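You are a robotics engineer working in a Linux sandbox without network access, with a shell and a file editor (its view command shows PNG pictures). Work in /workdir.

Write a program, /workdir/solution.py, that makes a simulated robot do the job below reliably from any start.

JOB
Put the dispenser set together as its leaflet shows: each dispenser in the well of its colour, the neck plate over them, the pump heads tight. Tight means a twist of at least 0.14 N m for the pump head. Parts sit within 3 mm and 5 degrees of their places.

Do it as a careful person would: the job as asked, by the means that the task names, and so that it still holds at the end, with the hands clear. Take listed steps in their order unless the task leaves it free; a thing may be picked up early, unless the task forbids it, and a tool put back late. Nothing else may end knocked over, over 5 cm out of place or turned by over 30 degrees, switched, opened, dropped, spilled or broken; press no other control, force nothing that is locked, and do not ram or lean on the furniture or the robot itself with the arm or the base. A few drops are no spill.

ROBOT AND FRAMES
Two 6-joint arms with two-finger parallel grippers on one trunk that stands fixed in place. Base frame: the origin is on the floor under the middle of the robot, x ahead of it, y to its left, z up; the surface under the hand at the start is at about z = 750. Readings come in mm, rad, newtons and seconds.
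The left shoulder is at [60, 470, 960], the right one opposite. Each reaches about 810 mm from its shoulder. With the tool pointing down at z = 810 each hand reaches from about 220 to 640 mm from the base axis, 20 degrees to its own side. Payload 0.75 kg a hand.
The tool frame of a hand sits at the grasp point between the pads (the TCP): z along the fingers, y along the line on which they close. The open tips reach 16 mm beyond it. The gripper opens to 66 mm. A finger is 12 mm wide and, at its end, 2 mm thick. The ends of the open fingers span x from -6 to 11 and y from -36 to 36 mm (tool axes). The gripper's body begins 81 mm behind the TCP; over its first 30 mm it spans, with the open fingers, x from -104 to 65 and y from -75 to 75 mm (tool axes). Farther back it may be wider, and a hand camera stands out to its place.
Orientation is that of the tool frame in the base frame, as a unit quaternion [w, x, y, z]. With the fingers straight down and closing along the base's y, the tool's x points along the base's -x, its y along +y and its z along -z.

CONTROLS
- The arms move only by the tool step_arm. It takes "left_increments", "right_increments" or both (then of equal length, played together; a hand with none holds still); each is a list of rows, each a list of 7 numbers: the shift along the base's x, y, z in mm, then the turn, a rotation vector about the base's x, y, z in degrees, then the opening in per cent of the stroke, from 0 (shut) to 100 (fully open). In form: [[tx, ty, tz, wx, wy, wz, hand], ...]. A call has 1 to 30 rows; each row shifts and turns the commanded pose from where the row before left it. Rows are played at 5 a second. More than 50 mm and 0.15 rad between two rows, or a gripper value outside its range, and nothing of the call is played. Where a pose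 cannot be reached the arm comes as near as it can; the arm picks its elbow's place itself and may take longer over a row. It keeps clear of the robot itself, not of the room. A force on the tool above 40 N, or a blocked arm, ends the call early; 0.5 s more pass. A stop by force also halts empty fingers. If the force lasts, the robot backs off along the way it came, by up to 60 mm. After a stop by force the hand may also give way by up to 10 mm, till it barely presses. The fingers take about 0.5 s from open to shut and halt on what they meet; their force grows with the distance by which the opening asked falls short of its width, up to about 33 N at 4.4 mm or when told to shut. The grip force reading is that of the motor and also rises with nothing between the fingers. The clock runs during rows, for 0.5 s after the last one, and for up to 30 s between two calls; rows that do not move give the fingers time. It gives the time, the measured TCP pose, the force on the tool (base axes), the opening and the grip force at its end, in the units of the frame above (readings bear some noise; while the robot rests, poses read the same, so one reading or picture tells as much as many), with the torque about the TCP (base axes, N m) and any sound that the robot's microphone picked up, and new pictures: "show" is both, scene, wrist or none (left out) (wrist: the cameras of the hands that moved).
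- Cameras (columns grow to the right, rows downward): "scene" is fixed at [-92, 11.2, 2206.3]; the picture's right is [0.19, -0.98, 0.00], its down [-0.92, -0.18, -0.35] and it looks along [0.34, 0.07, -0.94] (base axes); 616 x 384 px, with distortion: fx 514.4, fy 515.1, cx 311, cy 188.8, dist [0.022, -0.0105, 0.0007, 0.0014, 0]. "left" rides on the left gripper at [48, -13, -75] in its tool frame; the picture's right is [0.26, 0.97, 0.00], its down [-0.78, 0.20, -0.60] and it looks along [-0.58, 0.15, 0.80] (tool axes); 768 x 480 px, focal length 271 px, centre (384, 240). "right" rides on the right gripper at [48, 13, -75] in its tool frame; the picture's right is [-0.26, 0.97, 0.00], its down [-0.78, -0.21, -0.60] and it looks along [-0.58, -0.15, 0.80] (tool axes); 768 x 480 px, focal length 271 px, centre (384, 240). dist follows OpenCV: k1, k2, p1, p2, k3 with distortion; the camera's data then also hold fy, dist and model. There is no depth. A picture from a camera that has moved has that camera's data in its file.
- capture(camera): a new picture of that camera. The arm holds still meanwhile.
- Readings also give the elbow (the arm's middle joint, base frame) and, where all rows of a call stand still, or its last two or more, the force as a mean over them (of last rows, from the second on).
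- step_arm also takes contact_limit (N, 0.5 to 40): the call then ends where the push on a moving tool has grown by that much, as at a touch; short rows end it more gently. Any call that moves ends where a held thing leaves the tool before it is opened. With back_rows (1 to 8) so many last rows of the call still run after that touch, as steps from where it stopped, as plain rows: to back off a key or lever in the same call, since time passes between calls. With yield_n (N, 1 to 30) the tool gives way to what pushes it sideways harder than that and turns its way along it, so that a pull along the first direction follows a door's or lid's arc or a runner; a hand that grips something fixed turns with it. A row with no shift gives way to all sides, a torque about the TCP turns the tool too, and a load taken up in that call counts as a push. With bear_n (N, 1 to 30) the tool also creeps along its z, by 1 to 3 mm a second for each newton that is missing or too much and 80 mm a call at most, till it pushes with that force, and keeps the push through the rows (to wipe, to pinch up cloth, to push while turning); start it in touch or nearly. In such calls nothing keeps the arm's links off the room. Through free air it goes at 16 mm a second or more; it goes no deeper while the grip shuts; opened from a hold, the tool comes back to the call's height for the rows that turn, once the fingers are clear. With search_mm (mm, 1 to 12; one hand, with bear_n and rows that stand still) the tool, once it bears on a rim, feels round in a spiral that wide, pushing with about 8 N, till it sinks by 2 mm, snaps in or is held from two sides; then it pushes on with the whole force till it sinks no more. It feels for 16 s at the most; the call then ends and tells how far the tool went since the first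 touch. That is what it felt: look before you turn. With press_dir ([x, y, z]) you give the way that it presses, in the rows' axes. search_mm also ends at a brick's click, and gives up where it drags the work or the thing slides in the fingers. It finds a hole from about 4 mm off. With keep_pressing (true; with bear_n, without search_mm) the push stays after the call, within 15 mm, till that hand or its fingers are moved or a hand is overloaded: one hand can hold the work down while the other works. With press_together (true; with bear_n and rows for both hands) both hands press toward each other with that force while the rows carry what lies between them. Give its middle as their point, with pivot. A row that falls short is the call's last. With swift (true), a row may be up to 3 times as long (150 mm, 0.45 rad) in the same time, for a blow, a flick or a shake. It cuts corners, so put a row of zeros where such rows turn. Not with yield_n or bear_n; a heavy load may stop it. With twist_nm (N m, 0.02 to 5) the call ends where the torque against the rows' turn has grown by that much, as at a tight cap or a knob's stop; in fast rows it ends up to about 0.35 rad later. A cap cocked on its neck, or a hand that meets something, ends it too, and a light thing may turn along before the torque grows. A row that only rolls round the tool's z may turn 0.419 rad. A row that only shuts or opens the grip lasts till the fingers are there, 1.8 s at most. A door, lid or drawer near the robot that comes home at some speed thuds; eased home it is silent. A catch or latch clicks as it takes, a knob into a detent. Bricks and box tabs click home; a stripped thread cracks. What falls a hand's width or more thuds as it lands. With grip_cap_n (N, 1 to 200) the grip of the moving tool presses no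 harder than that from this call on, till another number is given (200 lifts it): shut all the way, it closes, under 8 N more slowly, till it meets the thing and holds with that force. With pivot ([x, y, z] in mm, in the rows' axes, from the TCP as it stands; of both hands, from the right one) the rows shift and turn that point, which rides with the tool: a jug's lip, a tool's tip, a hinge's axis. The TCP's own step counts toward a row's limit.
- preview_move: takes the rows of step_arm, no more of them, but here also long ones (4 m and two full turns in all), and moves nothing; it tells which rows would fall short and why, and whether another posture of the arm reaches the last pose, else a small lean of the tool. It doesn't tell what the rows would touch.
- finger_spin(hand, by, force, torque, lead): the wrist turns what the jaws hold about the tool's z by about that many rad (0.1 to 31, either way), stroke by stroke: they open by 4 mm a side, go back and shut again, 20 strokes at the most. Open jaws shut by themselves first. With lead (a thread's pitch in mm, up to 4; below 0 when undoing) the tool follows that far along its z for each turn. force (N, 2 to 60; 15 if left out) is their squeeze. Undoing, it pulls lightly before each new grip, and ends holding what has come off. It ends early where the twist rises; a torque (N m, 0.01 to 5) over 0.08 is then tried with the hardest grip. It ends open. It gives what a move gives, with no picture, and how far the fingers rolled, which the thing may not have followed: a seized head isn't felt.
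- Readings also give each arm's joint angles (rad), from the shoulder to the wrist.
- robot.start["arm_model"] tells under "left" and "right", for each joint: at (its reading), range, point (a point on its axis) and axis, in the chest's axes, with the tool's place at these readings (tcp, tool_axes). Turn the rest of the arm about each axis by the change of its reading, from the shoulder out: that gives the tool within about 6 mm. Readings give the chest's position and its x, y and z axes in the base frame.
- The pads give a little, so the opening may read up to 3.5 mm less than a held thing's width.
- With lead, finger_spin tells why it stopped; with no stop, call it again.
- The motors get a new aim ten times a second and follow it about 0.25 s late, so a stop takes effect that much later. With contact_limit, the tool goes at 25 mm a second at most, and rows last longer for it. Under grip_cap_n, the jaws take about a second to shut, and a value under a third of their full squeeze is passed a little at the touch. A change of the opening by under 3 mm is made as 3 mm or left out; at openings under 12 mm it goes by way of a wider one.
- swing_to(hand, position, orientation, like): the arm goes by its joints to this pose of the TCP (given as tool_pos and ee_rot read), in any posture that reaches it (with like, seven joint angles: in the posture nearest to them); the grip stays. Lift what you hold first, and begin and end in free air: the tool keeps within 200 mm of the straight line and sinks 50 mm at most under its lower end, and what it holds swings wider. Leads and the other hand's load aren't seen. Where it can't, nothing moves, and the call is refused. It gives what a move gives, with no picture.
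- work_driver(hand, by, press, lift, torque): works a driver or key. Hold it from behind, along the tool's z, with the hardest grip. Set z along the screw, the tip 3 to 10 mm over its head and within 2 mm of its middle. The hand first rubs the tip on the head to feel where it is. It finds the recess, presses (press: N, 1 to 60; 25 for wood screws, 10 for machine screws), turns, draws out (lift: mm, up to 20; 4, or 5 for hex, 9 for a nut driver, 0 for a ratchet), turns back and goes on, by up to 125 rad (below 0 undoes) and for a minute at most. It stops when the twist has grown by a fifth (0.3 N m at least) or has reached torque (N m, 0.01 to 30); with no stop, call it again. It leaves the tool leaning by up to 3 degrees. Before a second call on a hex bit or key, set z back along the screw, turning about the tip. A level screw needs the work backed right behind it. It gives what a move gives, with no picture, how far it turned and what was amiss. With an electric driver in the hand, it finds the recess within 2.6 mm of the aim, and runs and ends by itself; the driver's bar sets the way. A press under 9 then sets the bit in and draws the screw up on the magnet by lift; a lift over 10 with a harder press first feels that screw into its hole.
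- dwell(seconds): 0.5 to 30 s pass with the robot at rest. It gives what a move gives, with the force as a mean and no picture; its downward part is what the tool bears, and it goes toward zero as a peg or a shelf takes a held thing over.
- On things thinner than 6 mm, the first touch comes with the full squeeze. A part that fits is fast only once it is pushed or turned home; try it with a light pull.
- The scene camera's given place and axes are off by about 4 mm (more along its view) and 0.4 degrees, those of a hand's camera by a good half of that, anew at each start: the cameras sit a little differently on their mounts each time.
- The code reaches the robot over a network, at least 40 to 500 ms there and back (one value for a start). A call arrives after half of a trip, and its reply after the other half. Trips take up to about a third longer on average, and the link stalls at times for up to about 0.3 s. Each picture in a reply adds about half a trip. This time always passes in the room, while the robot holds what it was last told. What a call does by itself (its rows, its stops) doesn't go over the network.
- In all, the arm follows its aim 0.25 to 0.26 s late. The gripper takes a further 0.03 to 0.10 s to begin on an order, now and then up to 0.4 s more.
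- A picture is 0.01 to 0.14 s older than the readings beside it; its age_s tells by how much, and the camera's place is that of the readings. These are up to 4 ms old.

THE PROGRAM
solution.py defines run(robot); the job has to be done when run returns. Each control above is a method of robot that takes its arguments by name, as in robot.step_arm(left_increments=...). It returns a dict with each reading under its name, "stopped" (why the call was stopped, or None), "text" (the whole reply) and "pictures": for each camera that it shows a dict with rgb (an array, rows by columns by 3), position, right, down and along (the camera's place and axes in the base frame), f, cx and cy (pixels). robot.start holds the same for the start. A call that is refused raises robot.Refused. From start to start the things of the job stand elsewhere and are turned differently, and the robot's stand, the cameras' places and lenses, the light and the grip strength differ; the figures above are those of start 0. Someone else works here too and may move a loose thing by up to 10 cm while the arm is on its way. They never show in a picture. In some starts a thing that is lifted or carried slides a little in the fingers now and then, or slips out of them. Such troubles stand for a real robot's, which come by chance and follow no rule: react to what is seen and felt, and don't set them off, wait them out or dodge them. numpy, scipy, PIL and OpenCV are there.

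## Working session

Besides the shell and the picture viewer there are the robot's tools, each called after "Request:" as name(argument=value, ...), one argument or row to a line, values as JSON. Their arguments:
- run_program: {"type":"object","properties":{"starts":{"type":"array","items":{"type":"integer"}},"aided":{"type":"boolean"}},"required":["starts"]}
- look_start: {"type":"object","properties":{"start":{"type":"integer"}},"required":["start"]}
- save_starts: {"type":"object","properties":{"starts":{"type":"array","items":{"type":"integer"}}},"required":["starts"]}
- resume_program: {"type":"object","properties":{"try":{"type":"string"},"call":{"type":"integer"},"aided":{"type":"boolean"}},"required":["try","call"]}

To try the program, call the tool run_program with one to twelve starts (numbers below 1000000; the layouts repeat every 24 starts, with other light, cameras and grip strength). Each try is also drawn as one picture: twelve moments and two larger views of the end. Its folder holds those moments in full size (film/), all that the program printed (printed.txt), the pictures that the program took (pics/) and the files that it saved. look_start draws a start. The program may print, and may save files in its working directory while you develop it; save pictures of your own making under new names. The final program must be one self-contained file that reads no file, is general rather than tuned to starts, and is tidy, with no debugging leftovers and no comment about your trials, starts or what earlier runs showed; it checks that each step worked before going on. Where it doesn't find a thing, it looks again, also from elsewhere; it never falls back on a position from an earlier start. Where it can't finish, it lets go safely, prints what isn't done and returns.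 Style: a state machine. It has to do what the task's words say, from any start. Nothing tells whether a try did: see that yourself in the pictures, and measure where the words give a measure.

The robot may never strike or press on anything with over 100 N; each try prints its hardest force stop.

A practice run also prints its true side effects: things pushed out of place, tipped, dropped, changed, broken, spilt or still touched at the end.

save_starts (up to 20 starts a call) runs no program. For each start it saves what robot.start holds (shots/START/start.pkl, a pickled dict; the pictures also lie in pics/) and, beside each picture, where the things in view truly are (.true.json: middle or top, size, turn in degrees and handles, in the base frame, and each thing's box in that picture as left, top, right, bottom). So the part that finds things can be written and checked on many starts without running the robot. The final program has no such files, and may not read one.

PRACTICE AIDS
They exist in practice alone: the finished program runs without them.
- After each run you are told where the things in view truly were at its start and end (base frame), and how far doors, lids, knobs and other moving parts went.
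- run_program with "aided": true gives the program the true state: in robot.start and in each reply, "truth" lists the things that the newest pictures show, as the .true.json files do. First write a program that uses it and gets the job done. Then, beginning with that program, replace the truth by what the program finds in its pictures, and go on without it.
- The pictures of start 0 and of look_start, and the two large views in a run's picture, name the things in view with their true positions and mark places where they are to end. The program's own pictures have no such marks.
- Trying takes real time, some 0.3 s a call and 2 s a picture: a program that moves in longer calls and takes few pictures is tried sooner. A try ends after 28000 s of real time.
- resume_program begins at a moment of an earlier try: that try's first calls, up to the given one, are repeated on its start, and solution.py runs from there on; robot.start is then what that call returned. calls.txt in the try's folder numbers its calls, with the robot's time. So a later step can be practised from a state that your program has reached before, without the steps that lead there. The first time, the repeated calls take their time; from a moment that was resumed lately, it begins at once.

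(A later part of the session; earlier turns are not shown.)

View /workdir/tmp/sc1.png

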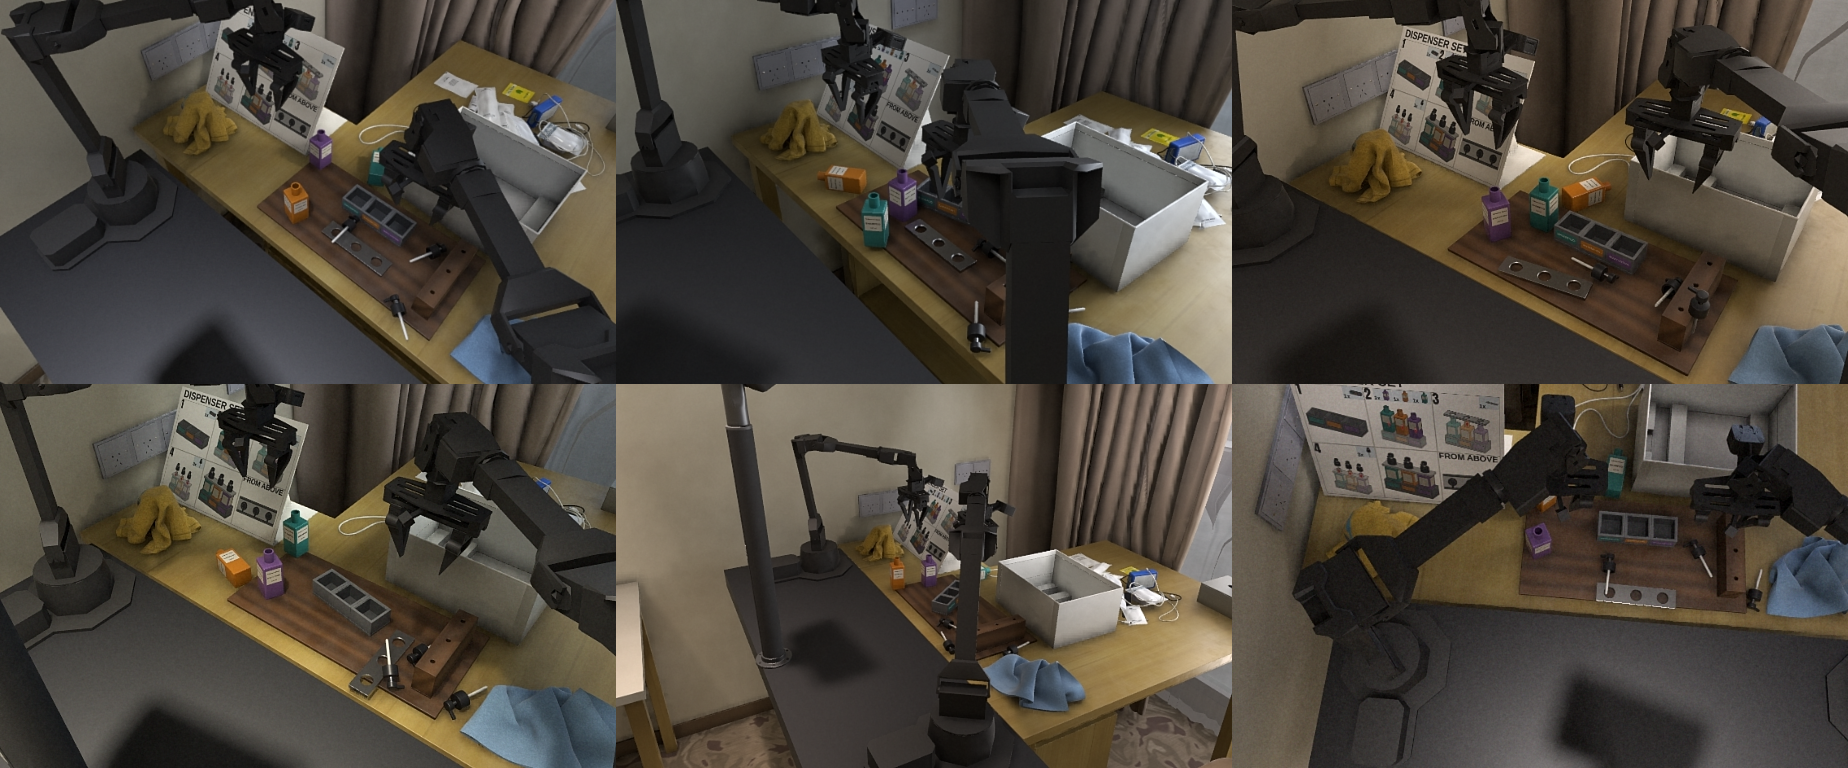

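```bash
cd /workdir; mkdir -p dev; cat > dev/base.py <<'E'
import numpy as np, cv2, pickle
from scipy.spatial.transform import Rotation as Rot
np.set_printoptions(precision=2, suppress=True, linewidth=200)
DOWN=np.diag([-1.,1,-1])
def rv(v): return Rot.from_rotvec(np.radians(v)).as_matrix()
def qm(q): return Rot.from_quat([q[1],q[2],q[3],q[0]]).as_matrix()
def mq(R):
    q=Rot.from_matrix(R).as_quat(); return [q[3],q[0],q[1],q[2]]
def lg(R): return np.degrees(Rot.from_matrix(R).as_rotvec())
class H:
    def __init__(s,robot,side):
        s.r=robot; s.side=side; s.last=robot.start; s.p,s.R=s.meas(); s.g=100
    def meas(s): return np.array(s.last[s.side+'_tool_pos']),qm(s.last[s.side+'_ee_rot'])
    def rep(s,tag=''):
        p,R=s.meas(); l=s.last; k=s.side
        print(tag,k[0],'t',l['time_s'],'cmd',s.p,'err',p-s.p,lg(R@s.R.T),'F',l[k+'_contact_force'],'T',l[k+'_ft_torque'],'o',l[k+'_opening'],l[k+'_gripper_force'],l['stopped'] or '')
    def go(s,p=None,R=None,g=None,step=30,tag='',**kw):
        p=s.p if p is None else np.array(p,float); R=s.R if R is None else R
        if g is not None: s.g=g
        d=p-s.p; w=lg(R@s.R.T)
        n=int(max(1,np.ceil(np.linalg.norm(d)/step),np.ceil(np.linalg.norm(w)/7)))
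        rows=[[*(d/n),*(w/n),s.g]]*n
        while rows:
            s.last=s.r.step_arm(**{s.side+'_increments':[list(map(float,r)) for r in rows[:30]]},**kw); rows=rows[30:]
            if s.last['stopped']: break
        s.p,s.R=p,R
        s.rep(tag); return s.last
    def snap(s,name,cam=None):
        r=s.r.capture(camera=cam or s.side)
        pickle.dump(dict(r,prev=s.last),open(name+'.pkl','wb'))
        return r
E
cat dev/base.py > solution.py; cat >> solution.py <<'E'
def run(robot):
    L=H(robot,'left'); R=H(robot,'right')
    print(robot.start['truth'][0]); print(dir(robot))
    r=L.go(L.p); print(r['text']); print([k for k in r])
    L.go(L.p)
    R.go([300,-350,1050])
    L.go([430,440,1000],rv([0,-35,0])@DOWN); r=L.snap('a'); print(r['text'],[k for k in r])
    L.go([500,500,950],rv([0,-45,0])@DOWN); L.snap('b')
    L.go([500,350,950],rv([0,-45,0])@DOWN); L.snap('c')
    L.go([400,100,1000],DOWN); L.snap('d')
    L.go([440,150,900],DOWN); L.snap('e')
    L.go([440,-50,900],DOWN); L.snap('f')
    L.go([480,-50,840],rv([0,-20,0])@DOWN); L.snap('g')
    L.go([400,-80,820],DOWN); L.snap('h')
    L.go(g=0); L.snap('i')
    L.go(g=50); L.snap('j')
    print(robot.preview_move(left_increments=[[300,0,0,0,0,0,50],[100,0,0,0,0,0,50]]))
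    L.go([400,100,1000],DOWN,100); L.snap('k'); L.snap('l','scene')
E
```

```text
(no output)
```

Request:
run_program(
  starts=[0],
  aided=true,
)

```text
start 0: the program ran to its end; ended at 27 s after 27 calls; force stops 0; side effects: none; picture: runs/004_start0/film.png
truly, at the start (base frame, mm): dispenser caddy middle [483.0, -56.0, 779.0], turned -90.0 degrees; shampoo dispenser middle [536.0, 84.0, 814.0], turned -171.0 degrees; shower gel dispenser middle [398.0, 153.0, 814.0], turned 25.0 degrees; body lotion dispenser middle [514.0, 177.0, 814.0], turned -18.0 degrees; neck plate middle [396.0, 3.0, 762.0], turned -74.0 degrees; pump head middle [398.0, -330.0, 760.0], turned -110.0 degrees; pump head middle [363.0, -84.0, 770.0], turned 159.0 degrees; pump head middle [524.0, -306.0, 769.0], turned 160.0 degrees; work board middle [438.0, -56.0, 785.0], turned -90.0 degrees
truly, at the end (base frame, mm): dispenser caddy middle [483.0, -56.0, 779.0], turned -90.0 degrees; shampoo dispenser middle [536.0, 84.0, 814.0], turned -171.0 degrees; shower gel dispenser middle [398.0, 153.0, 814.0], turned 25.0 degrees; body lotion dispenser middle [514.0, 177.0, 814.0], turned -18.0 degrees; neck plate middle [396.0, 3.0, 762.0], turned -74.0 degrees; pump head middle [398.0, -330.0, 760.0], turned -110.0 degrees; pump head middle [363.0, -84.0, 770.0], turned 159.0 degrees; pump head middle [524.0, -306.0, 769.0], turned 160.0 degrees; blue towel middle [437.0, -462.0, 771.0], its own corners [[443.0, -417.0, 753.0], [511.0, -529.0, 753.0], [442.0, -580.0, 758.0], [334.0, -377.0, 754.0]], 29% lying open; work board middle [438.0, -56.0, 785.0], turned -90.0 degrees; dispenser set leaflet middle [642.0, 448.0, 883.0], turned -89.0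 degrees; yellow t-shirt middle [423.0, 524.0, 784.0], its own corners (two of the hem, then the upper outer ends) [[327.0, 492.0, 753.0], [419.0, 489.0, 751.0], [492.0, 452.0, 754.0], [389.0, 619.0, 751.0]], the middle of its top edge [518.0, 564.0, 761.0], 23% lying open
5] T [0.16, 0.02, 0.0] o 32.9 0.1 
{'stopped': None, 'text': 'left hand would fall short: row 1, 2 (row 1: joint 2 at its end (1 is at the shoulder); short by 274.0 mm and 0.0 rad; no clear posture reaches the last pose from here)', 'left hand would fall short': 'row 1, 2 (row 1: joint 2 at its end (1 is at the shoulder); short by 274.0 mm and 0.0 rad; no clear posture reaches the last pose from here)', 'truth': [{'name': 'dispenser caddy', 'centre': [483.0, -56.0, 779.0], 'size': [174.0, 58.0, 42.0], 'yaw': -90.0, 'tilt': 0, 'foot_top_z': [758.0, 800.0]}, {'name': 'shampoo dispenser', 'centre': [536.0, 84.0, 814.0], 'size': [44.0, 44.0, 112.0], 'yaw': -171.0, 'tilt': 0, 'foot_top_z': [758.0, 870.0]}, {'name': 'shower gel dispenser', 'centre': [398.0, 153.0, 814.0], 'size': [44.0, 44.0, 112.0], 'yaw': 25.0, 'tilt': 0, 'foot_top_z': [758.0, 870.0]}, {'name': 'body lotion dispenser', 'centre': [514.0, 177.0, 814.0], 'size': [44.0, 44.0, 112.0], 'yaw': -18.0, 'tilt': 0, 'foot_top_z': [758.0, 870.0]}, {'name': 'neck plate', 'centre': [396.0, 3.0, 762.0], 'size': [174.0, 42.0, 8.0], 'yaw': -74.0, 'tilt': 0, 'foot_top_z': [758.0, 766.0]}, {'name': 'pump head', 'centre': [398.0, -330.0, 760.0], 'size': [30.0, 39.0, 92.0], 'yaw': -110.0, 'tilt': 82, 'foot_top_z': [729.0, 791.0]}, {'name': 'pump head', 'centre': [363.0, -84.0, 770.0], 'size': [30.0, 39.0, 92.0], 'yaw': 159.0, 'tilt': 86, 'foot_top_z': [743.0, 796.0]}, {'name': 'pump head', 'centre': [524.0, -306.0, 769.0], 'size': [30.0, 39.0, 92.0], 'yaw': 160.0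, 'tilt': 90, 'foot_top_z': [744.0, 793.0]}, {'name': 'work board', 'centre': [438.0, -56.0, 785.0], 'size': [500.0, 240.0, 70.0], 'yaw': -90.0, 'tilt': 0, 'foot_top_z': [750.0, 820.0]}, {'name': 'blue towel', 'centre': [437.0, -462.0, 771.0], 'corners': [[520.0, -441.0, 755.0], [335.0, -344.0, 753.0], [349.0, -511.0, 753.0], [504.0, -568.0, 764.0]], 'top_z': 822.0, 'own_corners': [[443.0, -417.0, 753.0], [511.0, -529.0, 753.0], [442.0, -580.0, 758.0], [334.0, -377.0, 754.0]], 'lies_open': 0.29}, {'name': 'white box', 'centre': [712.0, -200.0, 825.0], 'size': [314.0, 234.0, 150.0], 'yaw': -93.0, 'tilt': 0, 'foot_top_z': [750.0, 900.0]}, {'name': 'thick USB cable', 'centre': [820.0, 16.0, 759.0], 'corners': [[941.0, -96.0, 780.0], [738.0, 168.0, 752.0], [693.0, 140.0, 752.0], [870.0, -158.0, 753.0]], 'top_z': 789.0}], 'pictures': {}}
 l t 26.5 cmd [ 400.  100. 1000.] err [ 1.3 65.  -6.2] [0.34 0.69 0.23] F [5.3, -4.3, 0.5] T [-0.04, -0.12, 0.01] o 65.9 0.0
```

```bash
cd /workdir; ls runs/004_start0 runs/004_start0/pics; cut -c1-420 runs/004_start0/printed.txt; head -5 runs/004_start0/calls.txt
```

```text
runs/004_start0:
a.pkl
b.pkl
c.pkl
calls.txt
d.pkl
e.pkl
f.pkl
film
film.png
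g.pkl
h.pkl
i.pkl
j.pkl
k.pkl
l.pkl
pics
printed.txt
solution.py

runs/004_start0/pics:
000_left.json
000_left.png
000_right.json
000_right.png
000_scene.json
000_scene.png
006_left.json
006_left.png
008_left.json
008_left.png
010_left.json
010_left.png
013_left.json
013_left.png
015_left.json
015_left.png
017_left.json
017_left.png
020_left.json
020_left.png
022_left.json
022_left.png
024_left.json
024_left.png
026_left.json
026_left.png
030_left.json
030_left.png
031_scene.json
031_scene.png
{'name': 'dispenser caddy', 'centre': [483.0, -56.0, 779.0], 'size': [174.0, 58.0, 42.0], 'yaw': -90.0, 'tilt': 0, 'foot_top_z': [758.0, 800.0]}
['Refused', '__class__', '__copy__', '__deepcopy__', '__delattr__', '__dict__', '__dir__', '__doc__', '__eq__', '__firstlineno__', '__format__', '__ge__', '__getattr__', '__getattribute__', '__getstate__', '__gt__', '__hash__', '__init__', '__init_subclass__', '__le__', '__lt__', '__module__', '__ne__', '__new__', '__reduce__', '__reduce_ex__', '__repr__', '__setattr__', '__sizeof__', '__static_attributes__', '__str_
 l t 0.8 cmd [ 337.1  103.7 1031.5] err [-0.2  0.2  0. ] [0.11 0.11 0.  ] F [-2.9, 2.7, -2.3] T [-0.12, -0.09, 0.02] o 65.9 0.0 
time_s: 0.8
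left_tool_pos: [336.9, 103.9, 1031.5]
left_ee_rot: [-0.005, 0.003, 1.0, 0.007]
left_contact_force: [-2.9, 2.7, -2.3]
left_mean force: [-2.06, 2.55, -1.87]
left_ft_torque: [-0.12, -0.09, 0.02]
left_opening: 65.9
left_gripper_force: 0.0
left_joint angles: [0.923, 0.365, 0.0, 1.164, 0.0, 1.63, 0.918]
left_elbow: [157.9, 339.9, 1219.1]
right_tool_pos: [332.7, -117.1, 1047.1]
right_ee_rot: [-0.003, -0.002, 1.0, -0.006]
right_contact_force: [1.0, 2.9, 2.7]
right_mean force: [2.08, 3.15, 1.57]
right_ft_torque: [-0.11, 0.09, 0.01]
right_opening: 65.9
right_gripper_force: 0.1
right_joint angles: [0.915, 0.314, 0.0, 1.19, 0.0, 1.651, 0.909]
right_elbow: [151.0, -351.8, 1227.0]
left joints allow a turn about the tool's z of: [3.84, -2.094]
chest position: [0.2, -0.0, 960.0]
chest axes: [[1.0, 0.0, 0.0], [0.0, 1.0, 0.0], [0.0, 0.0, 1.0]]
['stopped', 'text', 'time_s', 'left_tool_pos', 'left_ee_rot', 'left_contact_force', 'left_mean force', 'left_ft_torque', 'left_opening', 'left_gripper_force', 'left_joint angles', 'left_elbow', 'right_tool_pos', 'right_ee_rot', 'right_contact_force', 'right_mean force', 'right_ft_torque', 'right_opening', 'right_gripper_force', 'right_joint angles', 'right_elbow', "left joints allow a turn about the tool's z of", 'ch
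 l t 1.7 cmd [ 337.1  103.7 1031.5] err [-0.2  0.2  0. ] [0.11 0.11 0.  ] F [-2.4, 3.8, -3.1] T [-0.13, -0.08, 0.01] o 65.9 0.0 
 r t 4.0 cmd [ 300. -350. 1050.] err [2.5 1.4 4.2] [ 0.69 -0.23 -0.12] F [3.9, 1.7, 1.6] T [-0.01, -0.16, 0.02] o 65.9 0.2 
 l t 7.0 cmd [ 430.  440. 1000.] err [-1.4 -1.6  1.5] [-0.3   0.81 -0.57] F [3.9, -0.3, 0.5] T [0.01, 0.09, -0.01] o 65.9 0.1 
taken ['stopped', 'text', 'taken', 'truth', 'pictures']
 l t 8.7 cmd [500. 500. 950.] err [-5.4 -2.8  1.5] [-0.6   0.95 -1.24] F [-3.7, -0.1, 1.3] T [-0.01, 0.09, -0.09] o 65.9 0.1 
 l t 10.7 cmd [500. 350. 950.] err [-3.5  0.6  1.2] [-0.57  0.44 -0.73] F [-3.5, 3.2, 0.0] T [-0.08, -0.02, -0.09] o 65.9 0.0 
 l t 13.6 cmd [ 400.  100. 1000.] err [-1.   1.8  0. ] [-0.23 -0.11 -0.11] F [-4.8, 6.1, -2.6] T [-0.04, -0.06, 0.0] o 65.9 0.1 
 l t 15.3 cmd [440. 150. 900.] err [-1.3  0.4  5.2] [-0.57 -0.11  0.34] F [1.3, -0.6, 2.1] T [0.08, 0.09, -0.01] o 65.9 0.0 
 l t 17.3 cmd [440. -50. 900.] err [-2.1 67.6 -1.6] [-0.23  0.11 -0.23] F [-2.6, 4.4, 0.3] T [-0.11, -0.06, -0.05] o 65.9 0.0 
 l t 18.9 cmd [480. -50. 840.] err [ -4.5  72.4 -18.2] [ 1.08  1.47 -0.16] F [7.5, -10.1, -1.8] T [0.09, 0.1, 0.0] o 65.9 0.0 
 l t 20.4 cmd [400. -80. 820.] err [-2.5 69.9 -1. ] [ 0.34 -0.11  0.  ] F [-6.8, 8.2, 0.1] T [-0.04, -0.06, 0.0] o 65.9 0.1 
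 l t 21.9 cmd [400. -80. 820.] err [-3.5 69.4 -2.9] [0.23 0.23 0.  ] F [-2.4, 4.0, -0.3] T [-0.1, -0.05, -0.05] o 0.0 24.6 
 l t 23.7 cmd [400. -80. 820.] err [-3.5 69.1 -3.6] [0.11 0.23 0.  ] F [3.3, -6.6, 0.5] T [0.16, 0.02, 0.0] o 32.9 0.1 
{'stopped': None, 'text': 'left hand would fall short: row 1, 2 (row 1: joint 2 at its end (1 is at the shoulder); short by 274.0 mm and 0.0 rad; no clear posture reaches the last pose from here)', 'left hand would fall short': 'row 1, 2 (row 1: joint 2 at its end (1 is at the shoulder); short by 274.0 mm and 0.0 rad; no clear posture reaches the last pose from here)', 'truth': [{'name': 'dispenser caddy', 'centre': 
 l t 26.5 cmd [ 400.  100. 1000.] err [ 1.3 65.  -6.2] [0.34 0.69 0.23] F [5.3, -4.3, 0.5] T [-0.04, -0.12, 0.01] o 65.9 0.0 
1 0.8 s step_arm
2 1.7 s step_arm
3 4.0 s step_arm
4 7.0 s step_arm
5 7.2 s capture
```

```bash
cd /workdir; cat > tmp/mont.py <<'E'
import sys,cv2,numpy as np
def mont(ims,out,cols=2,scale=1.0):
    ims=[cv2.imread(i) if isinstance(i,str) else i for i in ims]
    h=max(i.shape[0] for i in ims); w=max(i.shape[1] for i in ims)
    rows=(len(ims)+cols-1)//cols
    M=np.zeros((h*rows,w*cols,3),np.uint8)
    for k,i in enumerate(ims): M[h*(k//cols):h*(k//cols)+i.shape[0],w*(k%cols):w*(k%cols)+i.shape[1]]=i
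    if scale!=1: M=cv2.resize(M,None,fx=scale,fy=scale,interpolation=cv2.INTER_AREA if scale<1 else cv2.INTER_CUBIC)
    cv2.imwrite(out,M)
if __name__=='__main__':
    mont(sys.argv[3:],'/workdir/tmp/m.png',int(sys.argv[1]),float(sys.argv[2]))
E
python3 -c "
import sys; sys.path.insert(0,'tmp')
from mont import *
P='runs/004_start0/pics/'
mont([cv2.imread(P+f'{n}_left.png')[::-1,::-1] for n in ['006','008','010','015']],'tmp/m.png',2,1.2)"
```

```text
(no output)
```

View /workdir/tmp/m.png

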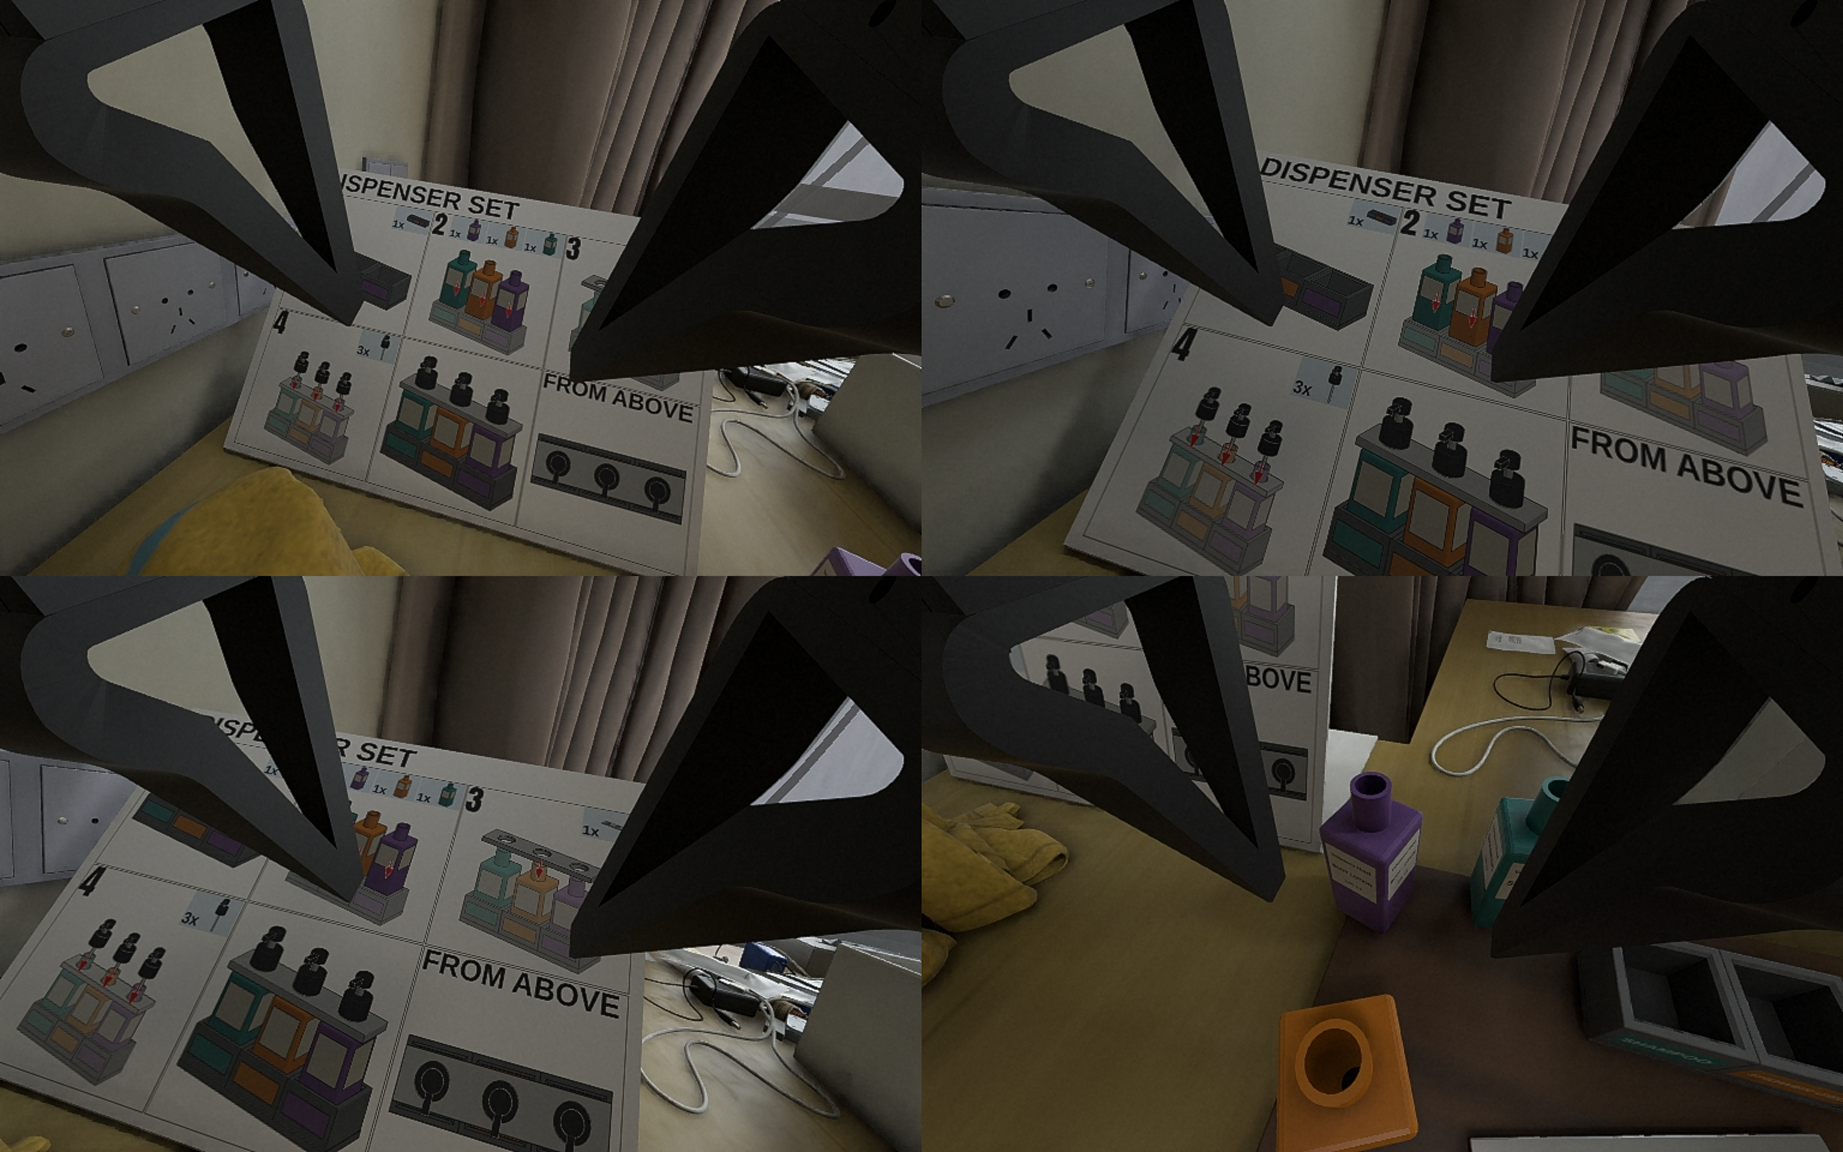

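```bash
cd /workdir; python3 -c "
import sys; sys.path.insert(0,'tmp')
from mont import *
P='runs/004_start0/pics/'
g=lambda i:(255*(i/255.)**0.6).astype('uint8')
mont([g(cv2.imread(P+f'{n}_left.png')) for n in ['017','020','022','024']],'tmp/m.png',2,1.2)"
```

```text
(no output)
```

View /workdir/tmp/m.png

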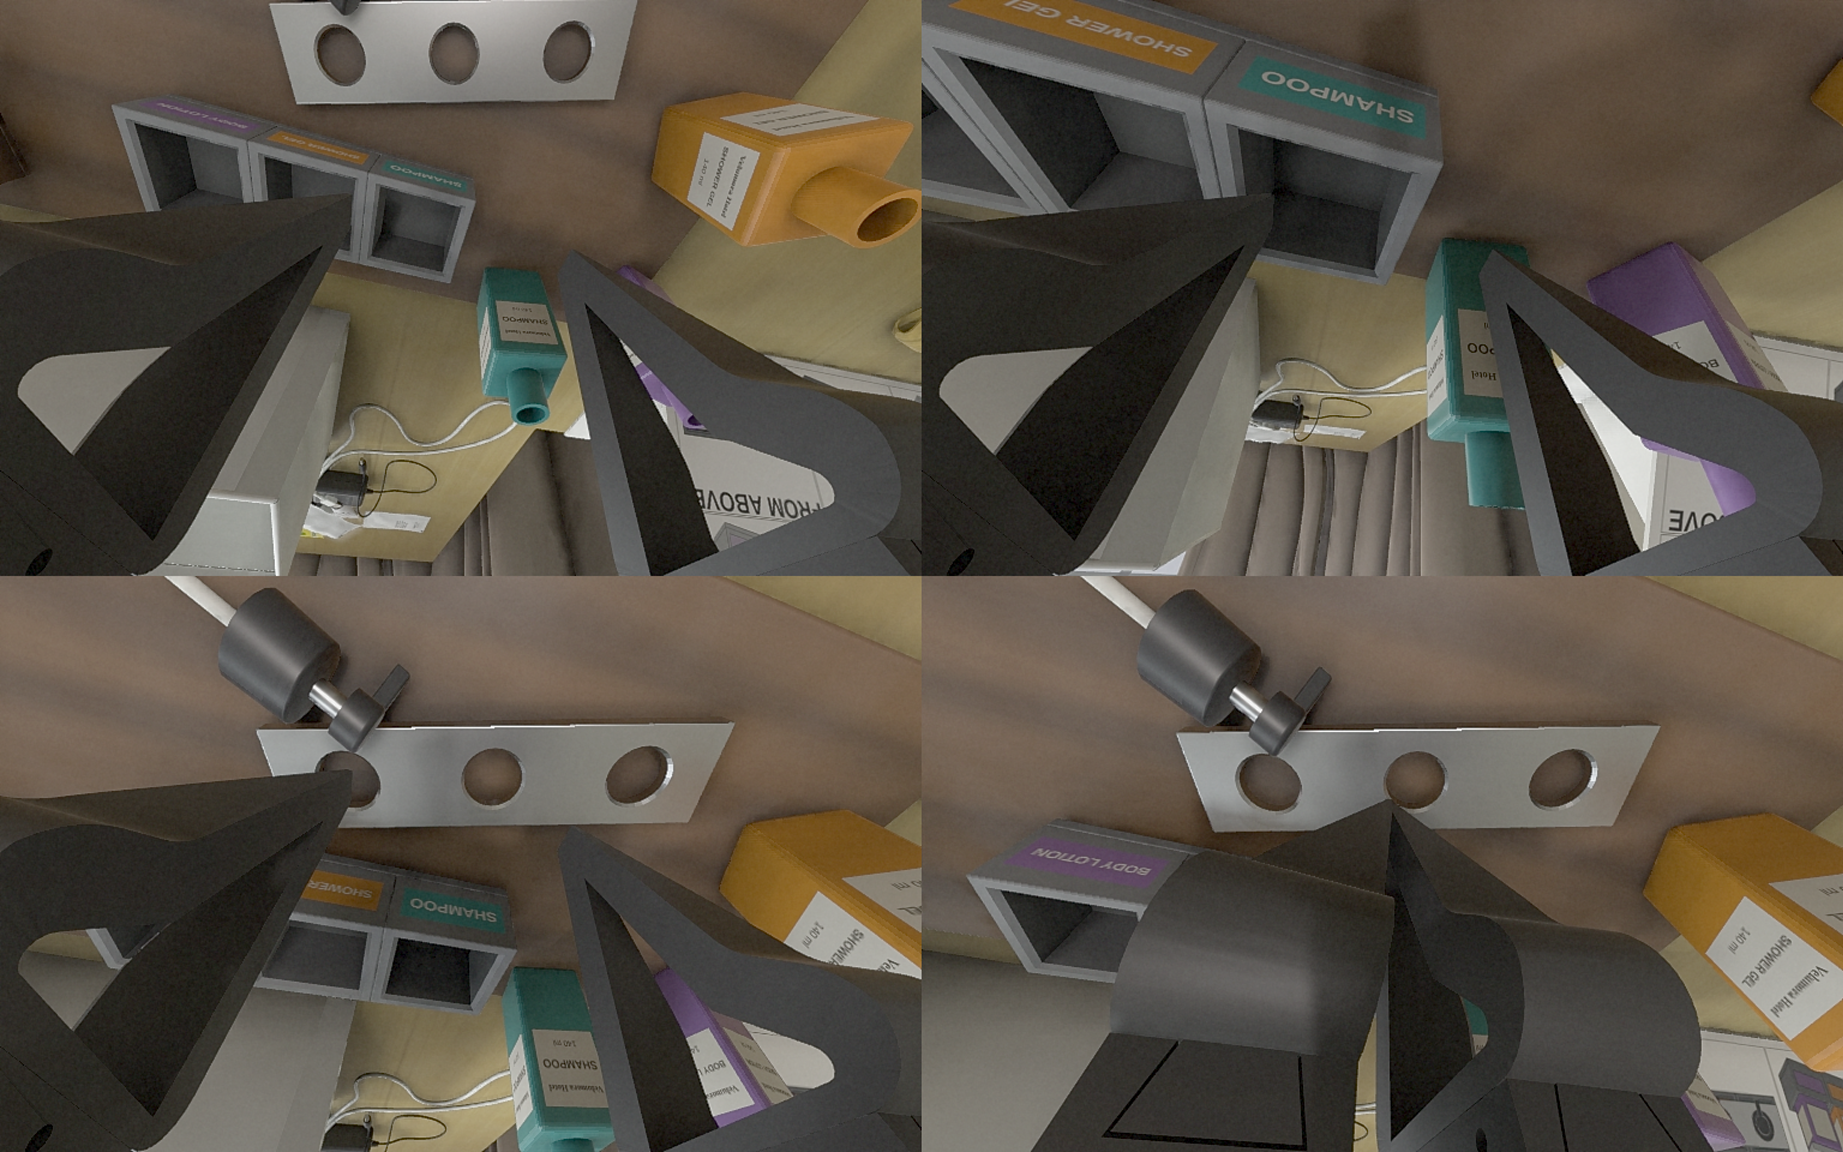

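View /workdir/runs/004_start0/film.png

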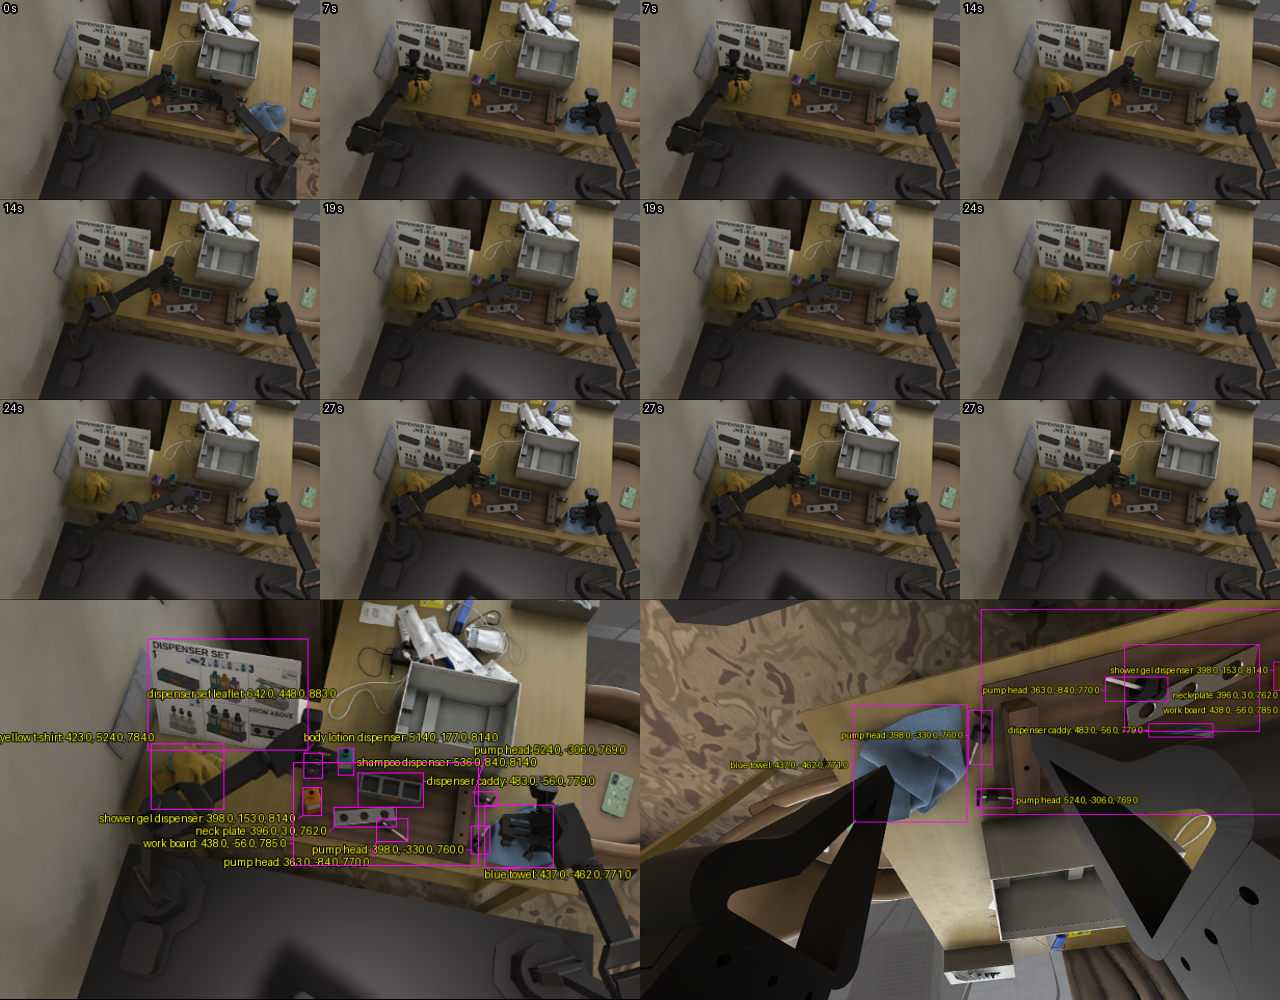

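```bash
cd /workdir; cat > dev/kin0.py <<'E'
SH={'left':np.array([60,470,960.]),'right':np.array([60,-470,960.])}
SG={'left':np.array([-1,1,1,-1,1,-1.]),'right':np.ones(6)}
LO=np.array([-3.054,-1.815,0.035,-3.054,-1.833,-3.054]); HI=np.array([3.054,1.2217,3.107,3.054,2.199,3.054])
def Rz(a): c,s=np.cos(a),np.sin(a); return np.array([[c,-s,0],[s,c,0],[0,0,1.]])
def Ry(a): c,s=np.cos(a),np.sin(a); return np.array([[c,0,s],[0,1,0],[-s,0,c]])
EL=np.array([59.55,0,300.]); FA=300.; HA=199.7
def chain(side,q):
    R=Rz(q[0]); p=SH[side]; pts=[p,p]; ax=[R[:,2],R[:,1]]
    R=R@Ry(q[1]); p=p+R@EL; pts.append(p); ax.append(R[:,1])
    R=R@Ry(q[2]); p=p+R[:,2]*FA; pts+= [p,p,p]; ax.append(R[:,2])
    R=R@Rz(q[3]); ax.append(R[:,1]); R=R@Ry(q[4]); ax.append(R[:,2]); R=R@Rz(q[5])
    return p+R[:,2]*HA,R,np.array(pts),np.array(ax)
def fk(side,q): return chain(side,q)[:2]
def ik(side,p,R):
    w=p-R[:,2]*HA-SH[side]; q1=np.arctan2(w[1],w[0]); r=np.hypot(w[0],w[1]); d=np.linalg.norm(w)
    U=np.linalg.norm(EL); off=np.arctan2(EL[0],EL[2])
    c=(d*d-U*U-FA*FA)/(2*U*FA)
    if abs(c)>1: return None
    b=np.arccos(c); a=np.arctan2(r,w[2])-np.arctan2(FA*np.sin(b),U+FA*c)
    q2=a-off; q3=b+off
    M=(Rz(q1)@Ry(q2+q3)).T@R
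    return np.array([q1,q2,q3,np.arctan2(M[1,2],M[0,2]),np.arccos(M[2,2]),np.arctan2(M[2,1],-M[2,0])])
def ok(q,m=0.08): return q is not None and (q>LO+m).all() and (q<HI-m).all() and q[2]>0.5
def qread(side,r): return np.delete(r[side+'_joint angles'],2)*SG[side]
def jgo(h,q1,g=None,rate=1.0):
    q0=ik(h.side,h.p,h.R)
    if g is not None: h.g=g
    n=1
    while True:
        P=[fk(h.side,q0+(q1-q0)*t) for t in (1-np.cos(np.linspace(0,np.pi,n+1)))/2]
        rows=[[*(b[0]-a[0]),*lg(b[1]@a[1].T),h.g] for a,b in zip(P,P[1:])]
        if all(np.linalg.norm(r[:3])<45*rate and np.linalg.norm(r[3:6])<8*rate for r in rows): break
        n+=1
    while rows:
        h.last=h.r.step_arm(**{h.side+'_increments':[list(map(float,r)) for r in rows[:30]]}); rows=rows[30:]
        if h.last['stopped']: print('STOP',h.last['stopped']); break
    h.p,h.R=P[-1]
E
cat dev/base.py dev/kin0.py > solution.py; cat >> solution.py <<'E'
def run(robot):
    Hs={s:H(robot,s) for s in ('left','right')}
    rng=np.random.default_rng(1); out=[]
    park={'left':[280,420,1080],'right':[280,-420,1080]}
    for s in Hs: jgo(Hs[s],ik(s,np.array(park[s]),DOWN))
    for s,h in Hs.items():
        sg=1 if s=='left' else -1; n=0
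        while n<30:
            p=np.array([rng.uniform(250,480),sg*rng.uniform(-60,300),rng.uniform(950,1050)])
            R=rv([0,0,-sg*rng.uniform(-40,110)])@rv([rng.uniform(-25,25),rng.uniform(-45,20),0])@DOWN
            if n%3==0: R=rv([0,0,-sg*rng.uniform(-40,110)])@DOWN
            q=ik(s,p,R)
            if not ok(q): continue
            q0=ik(s,h.p,h.R); jgo(h,q); n+=1
            h.go(tag='still')
            qm_=qread(s,h.last); pf,Rf=fk(s,qm_)
            print('  dq',np.sign(q-q0),'qerr',(qm_-q)*1000,'fkerr',pf-h.meas()[0])
            r=robot.capture(camera=s); out.append(dict(side=s,q=q,q0=q0,read={k:v for k,v in h.last.items() if k!='truth'},pic=r['pictures'][s],truth=r['truth']))
        jgo(h,ik(s,np.array(park[s]),DOWN))
    pickle.dump(dict(out=out,start=robot.start,scene=robot.capture(camera='scene')),open('cal.pkl','wb'))
E
```

```text
(no output)
```

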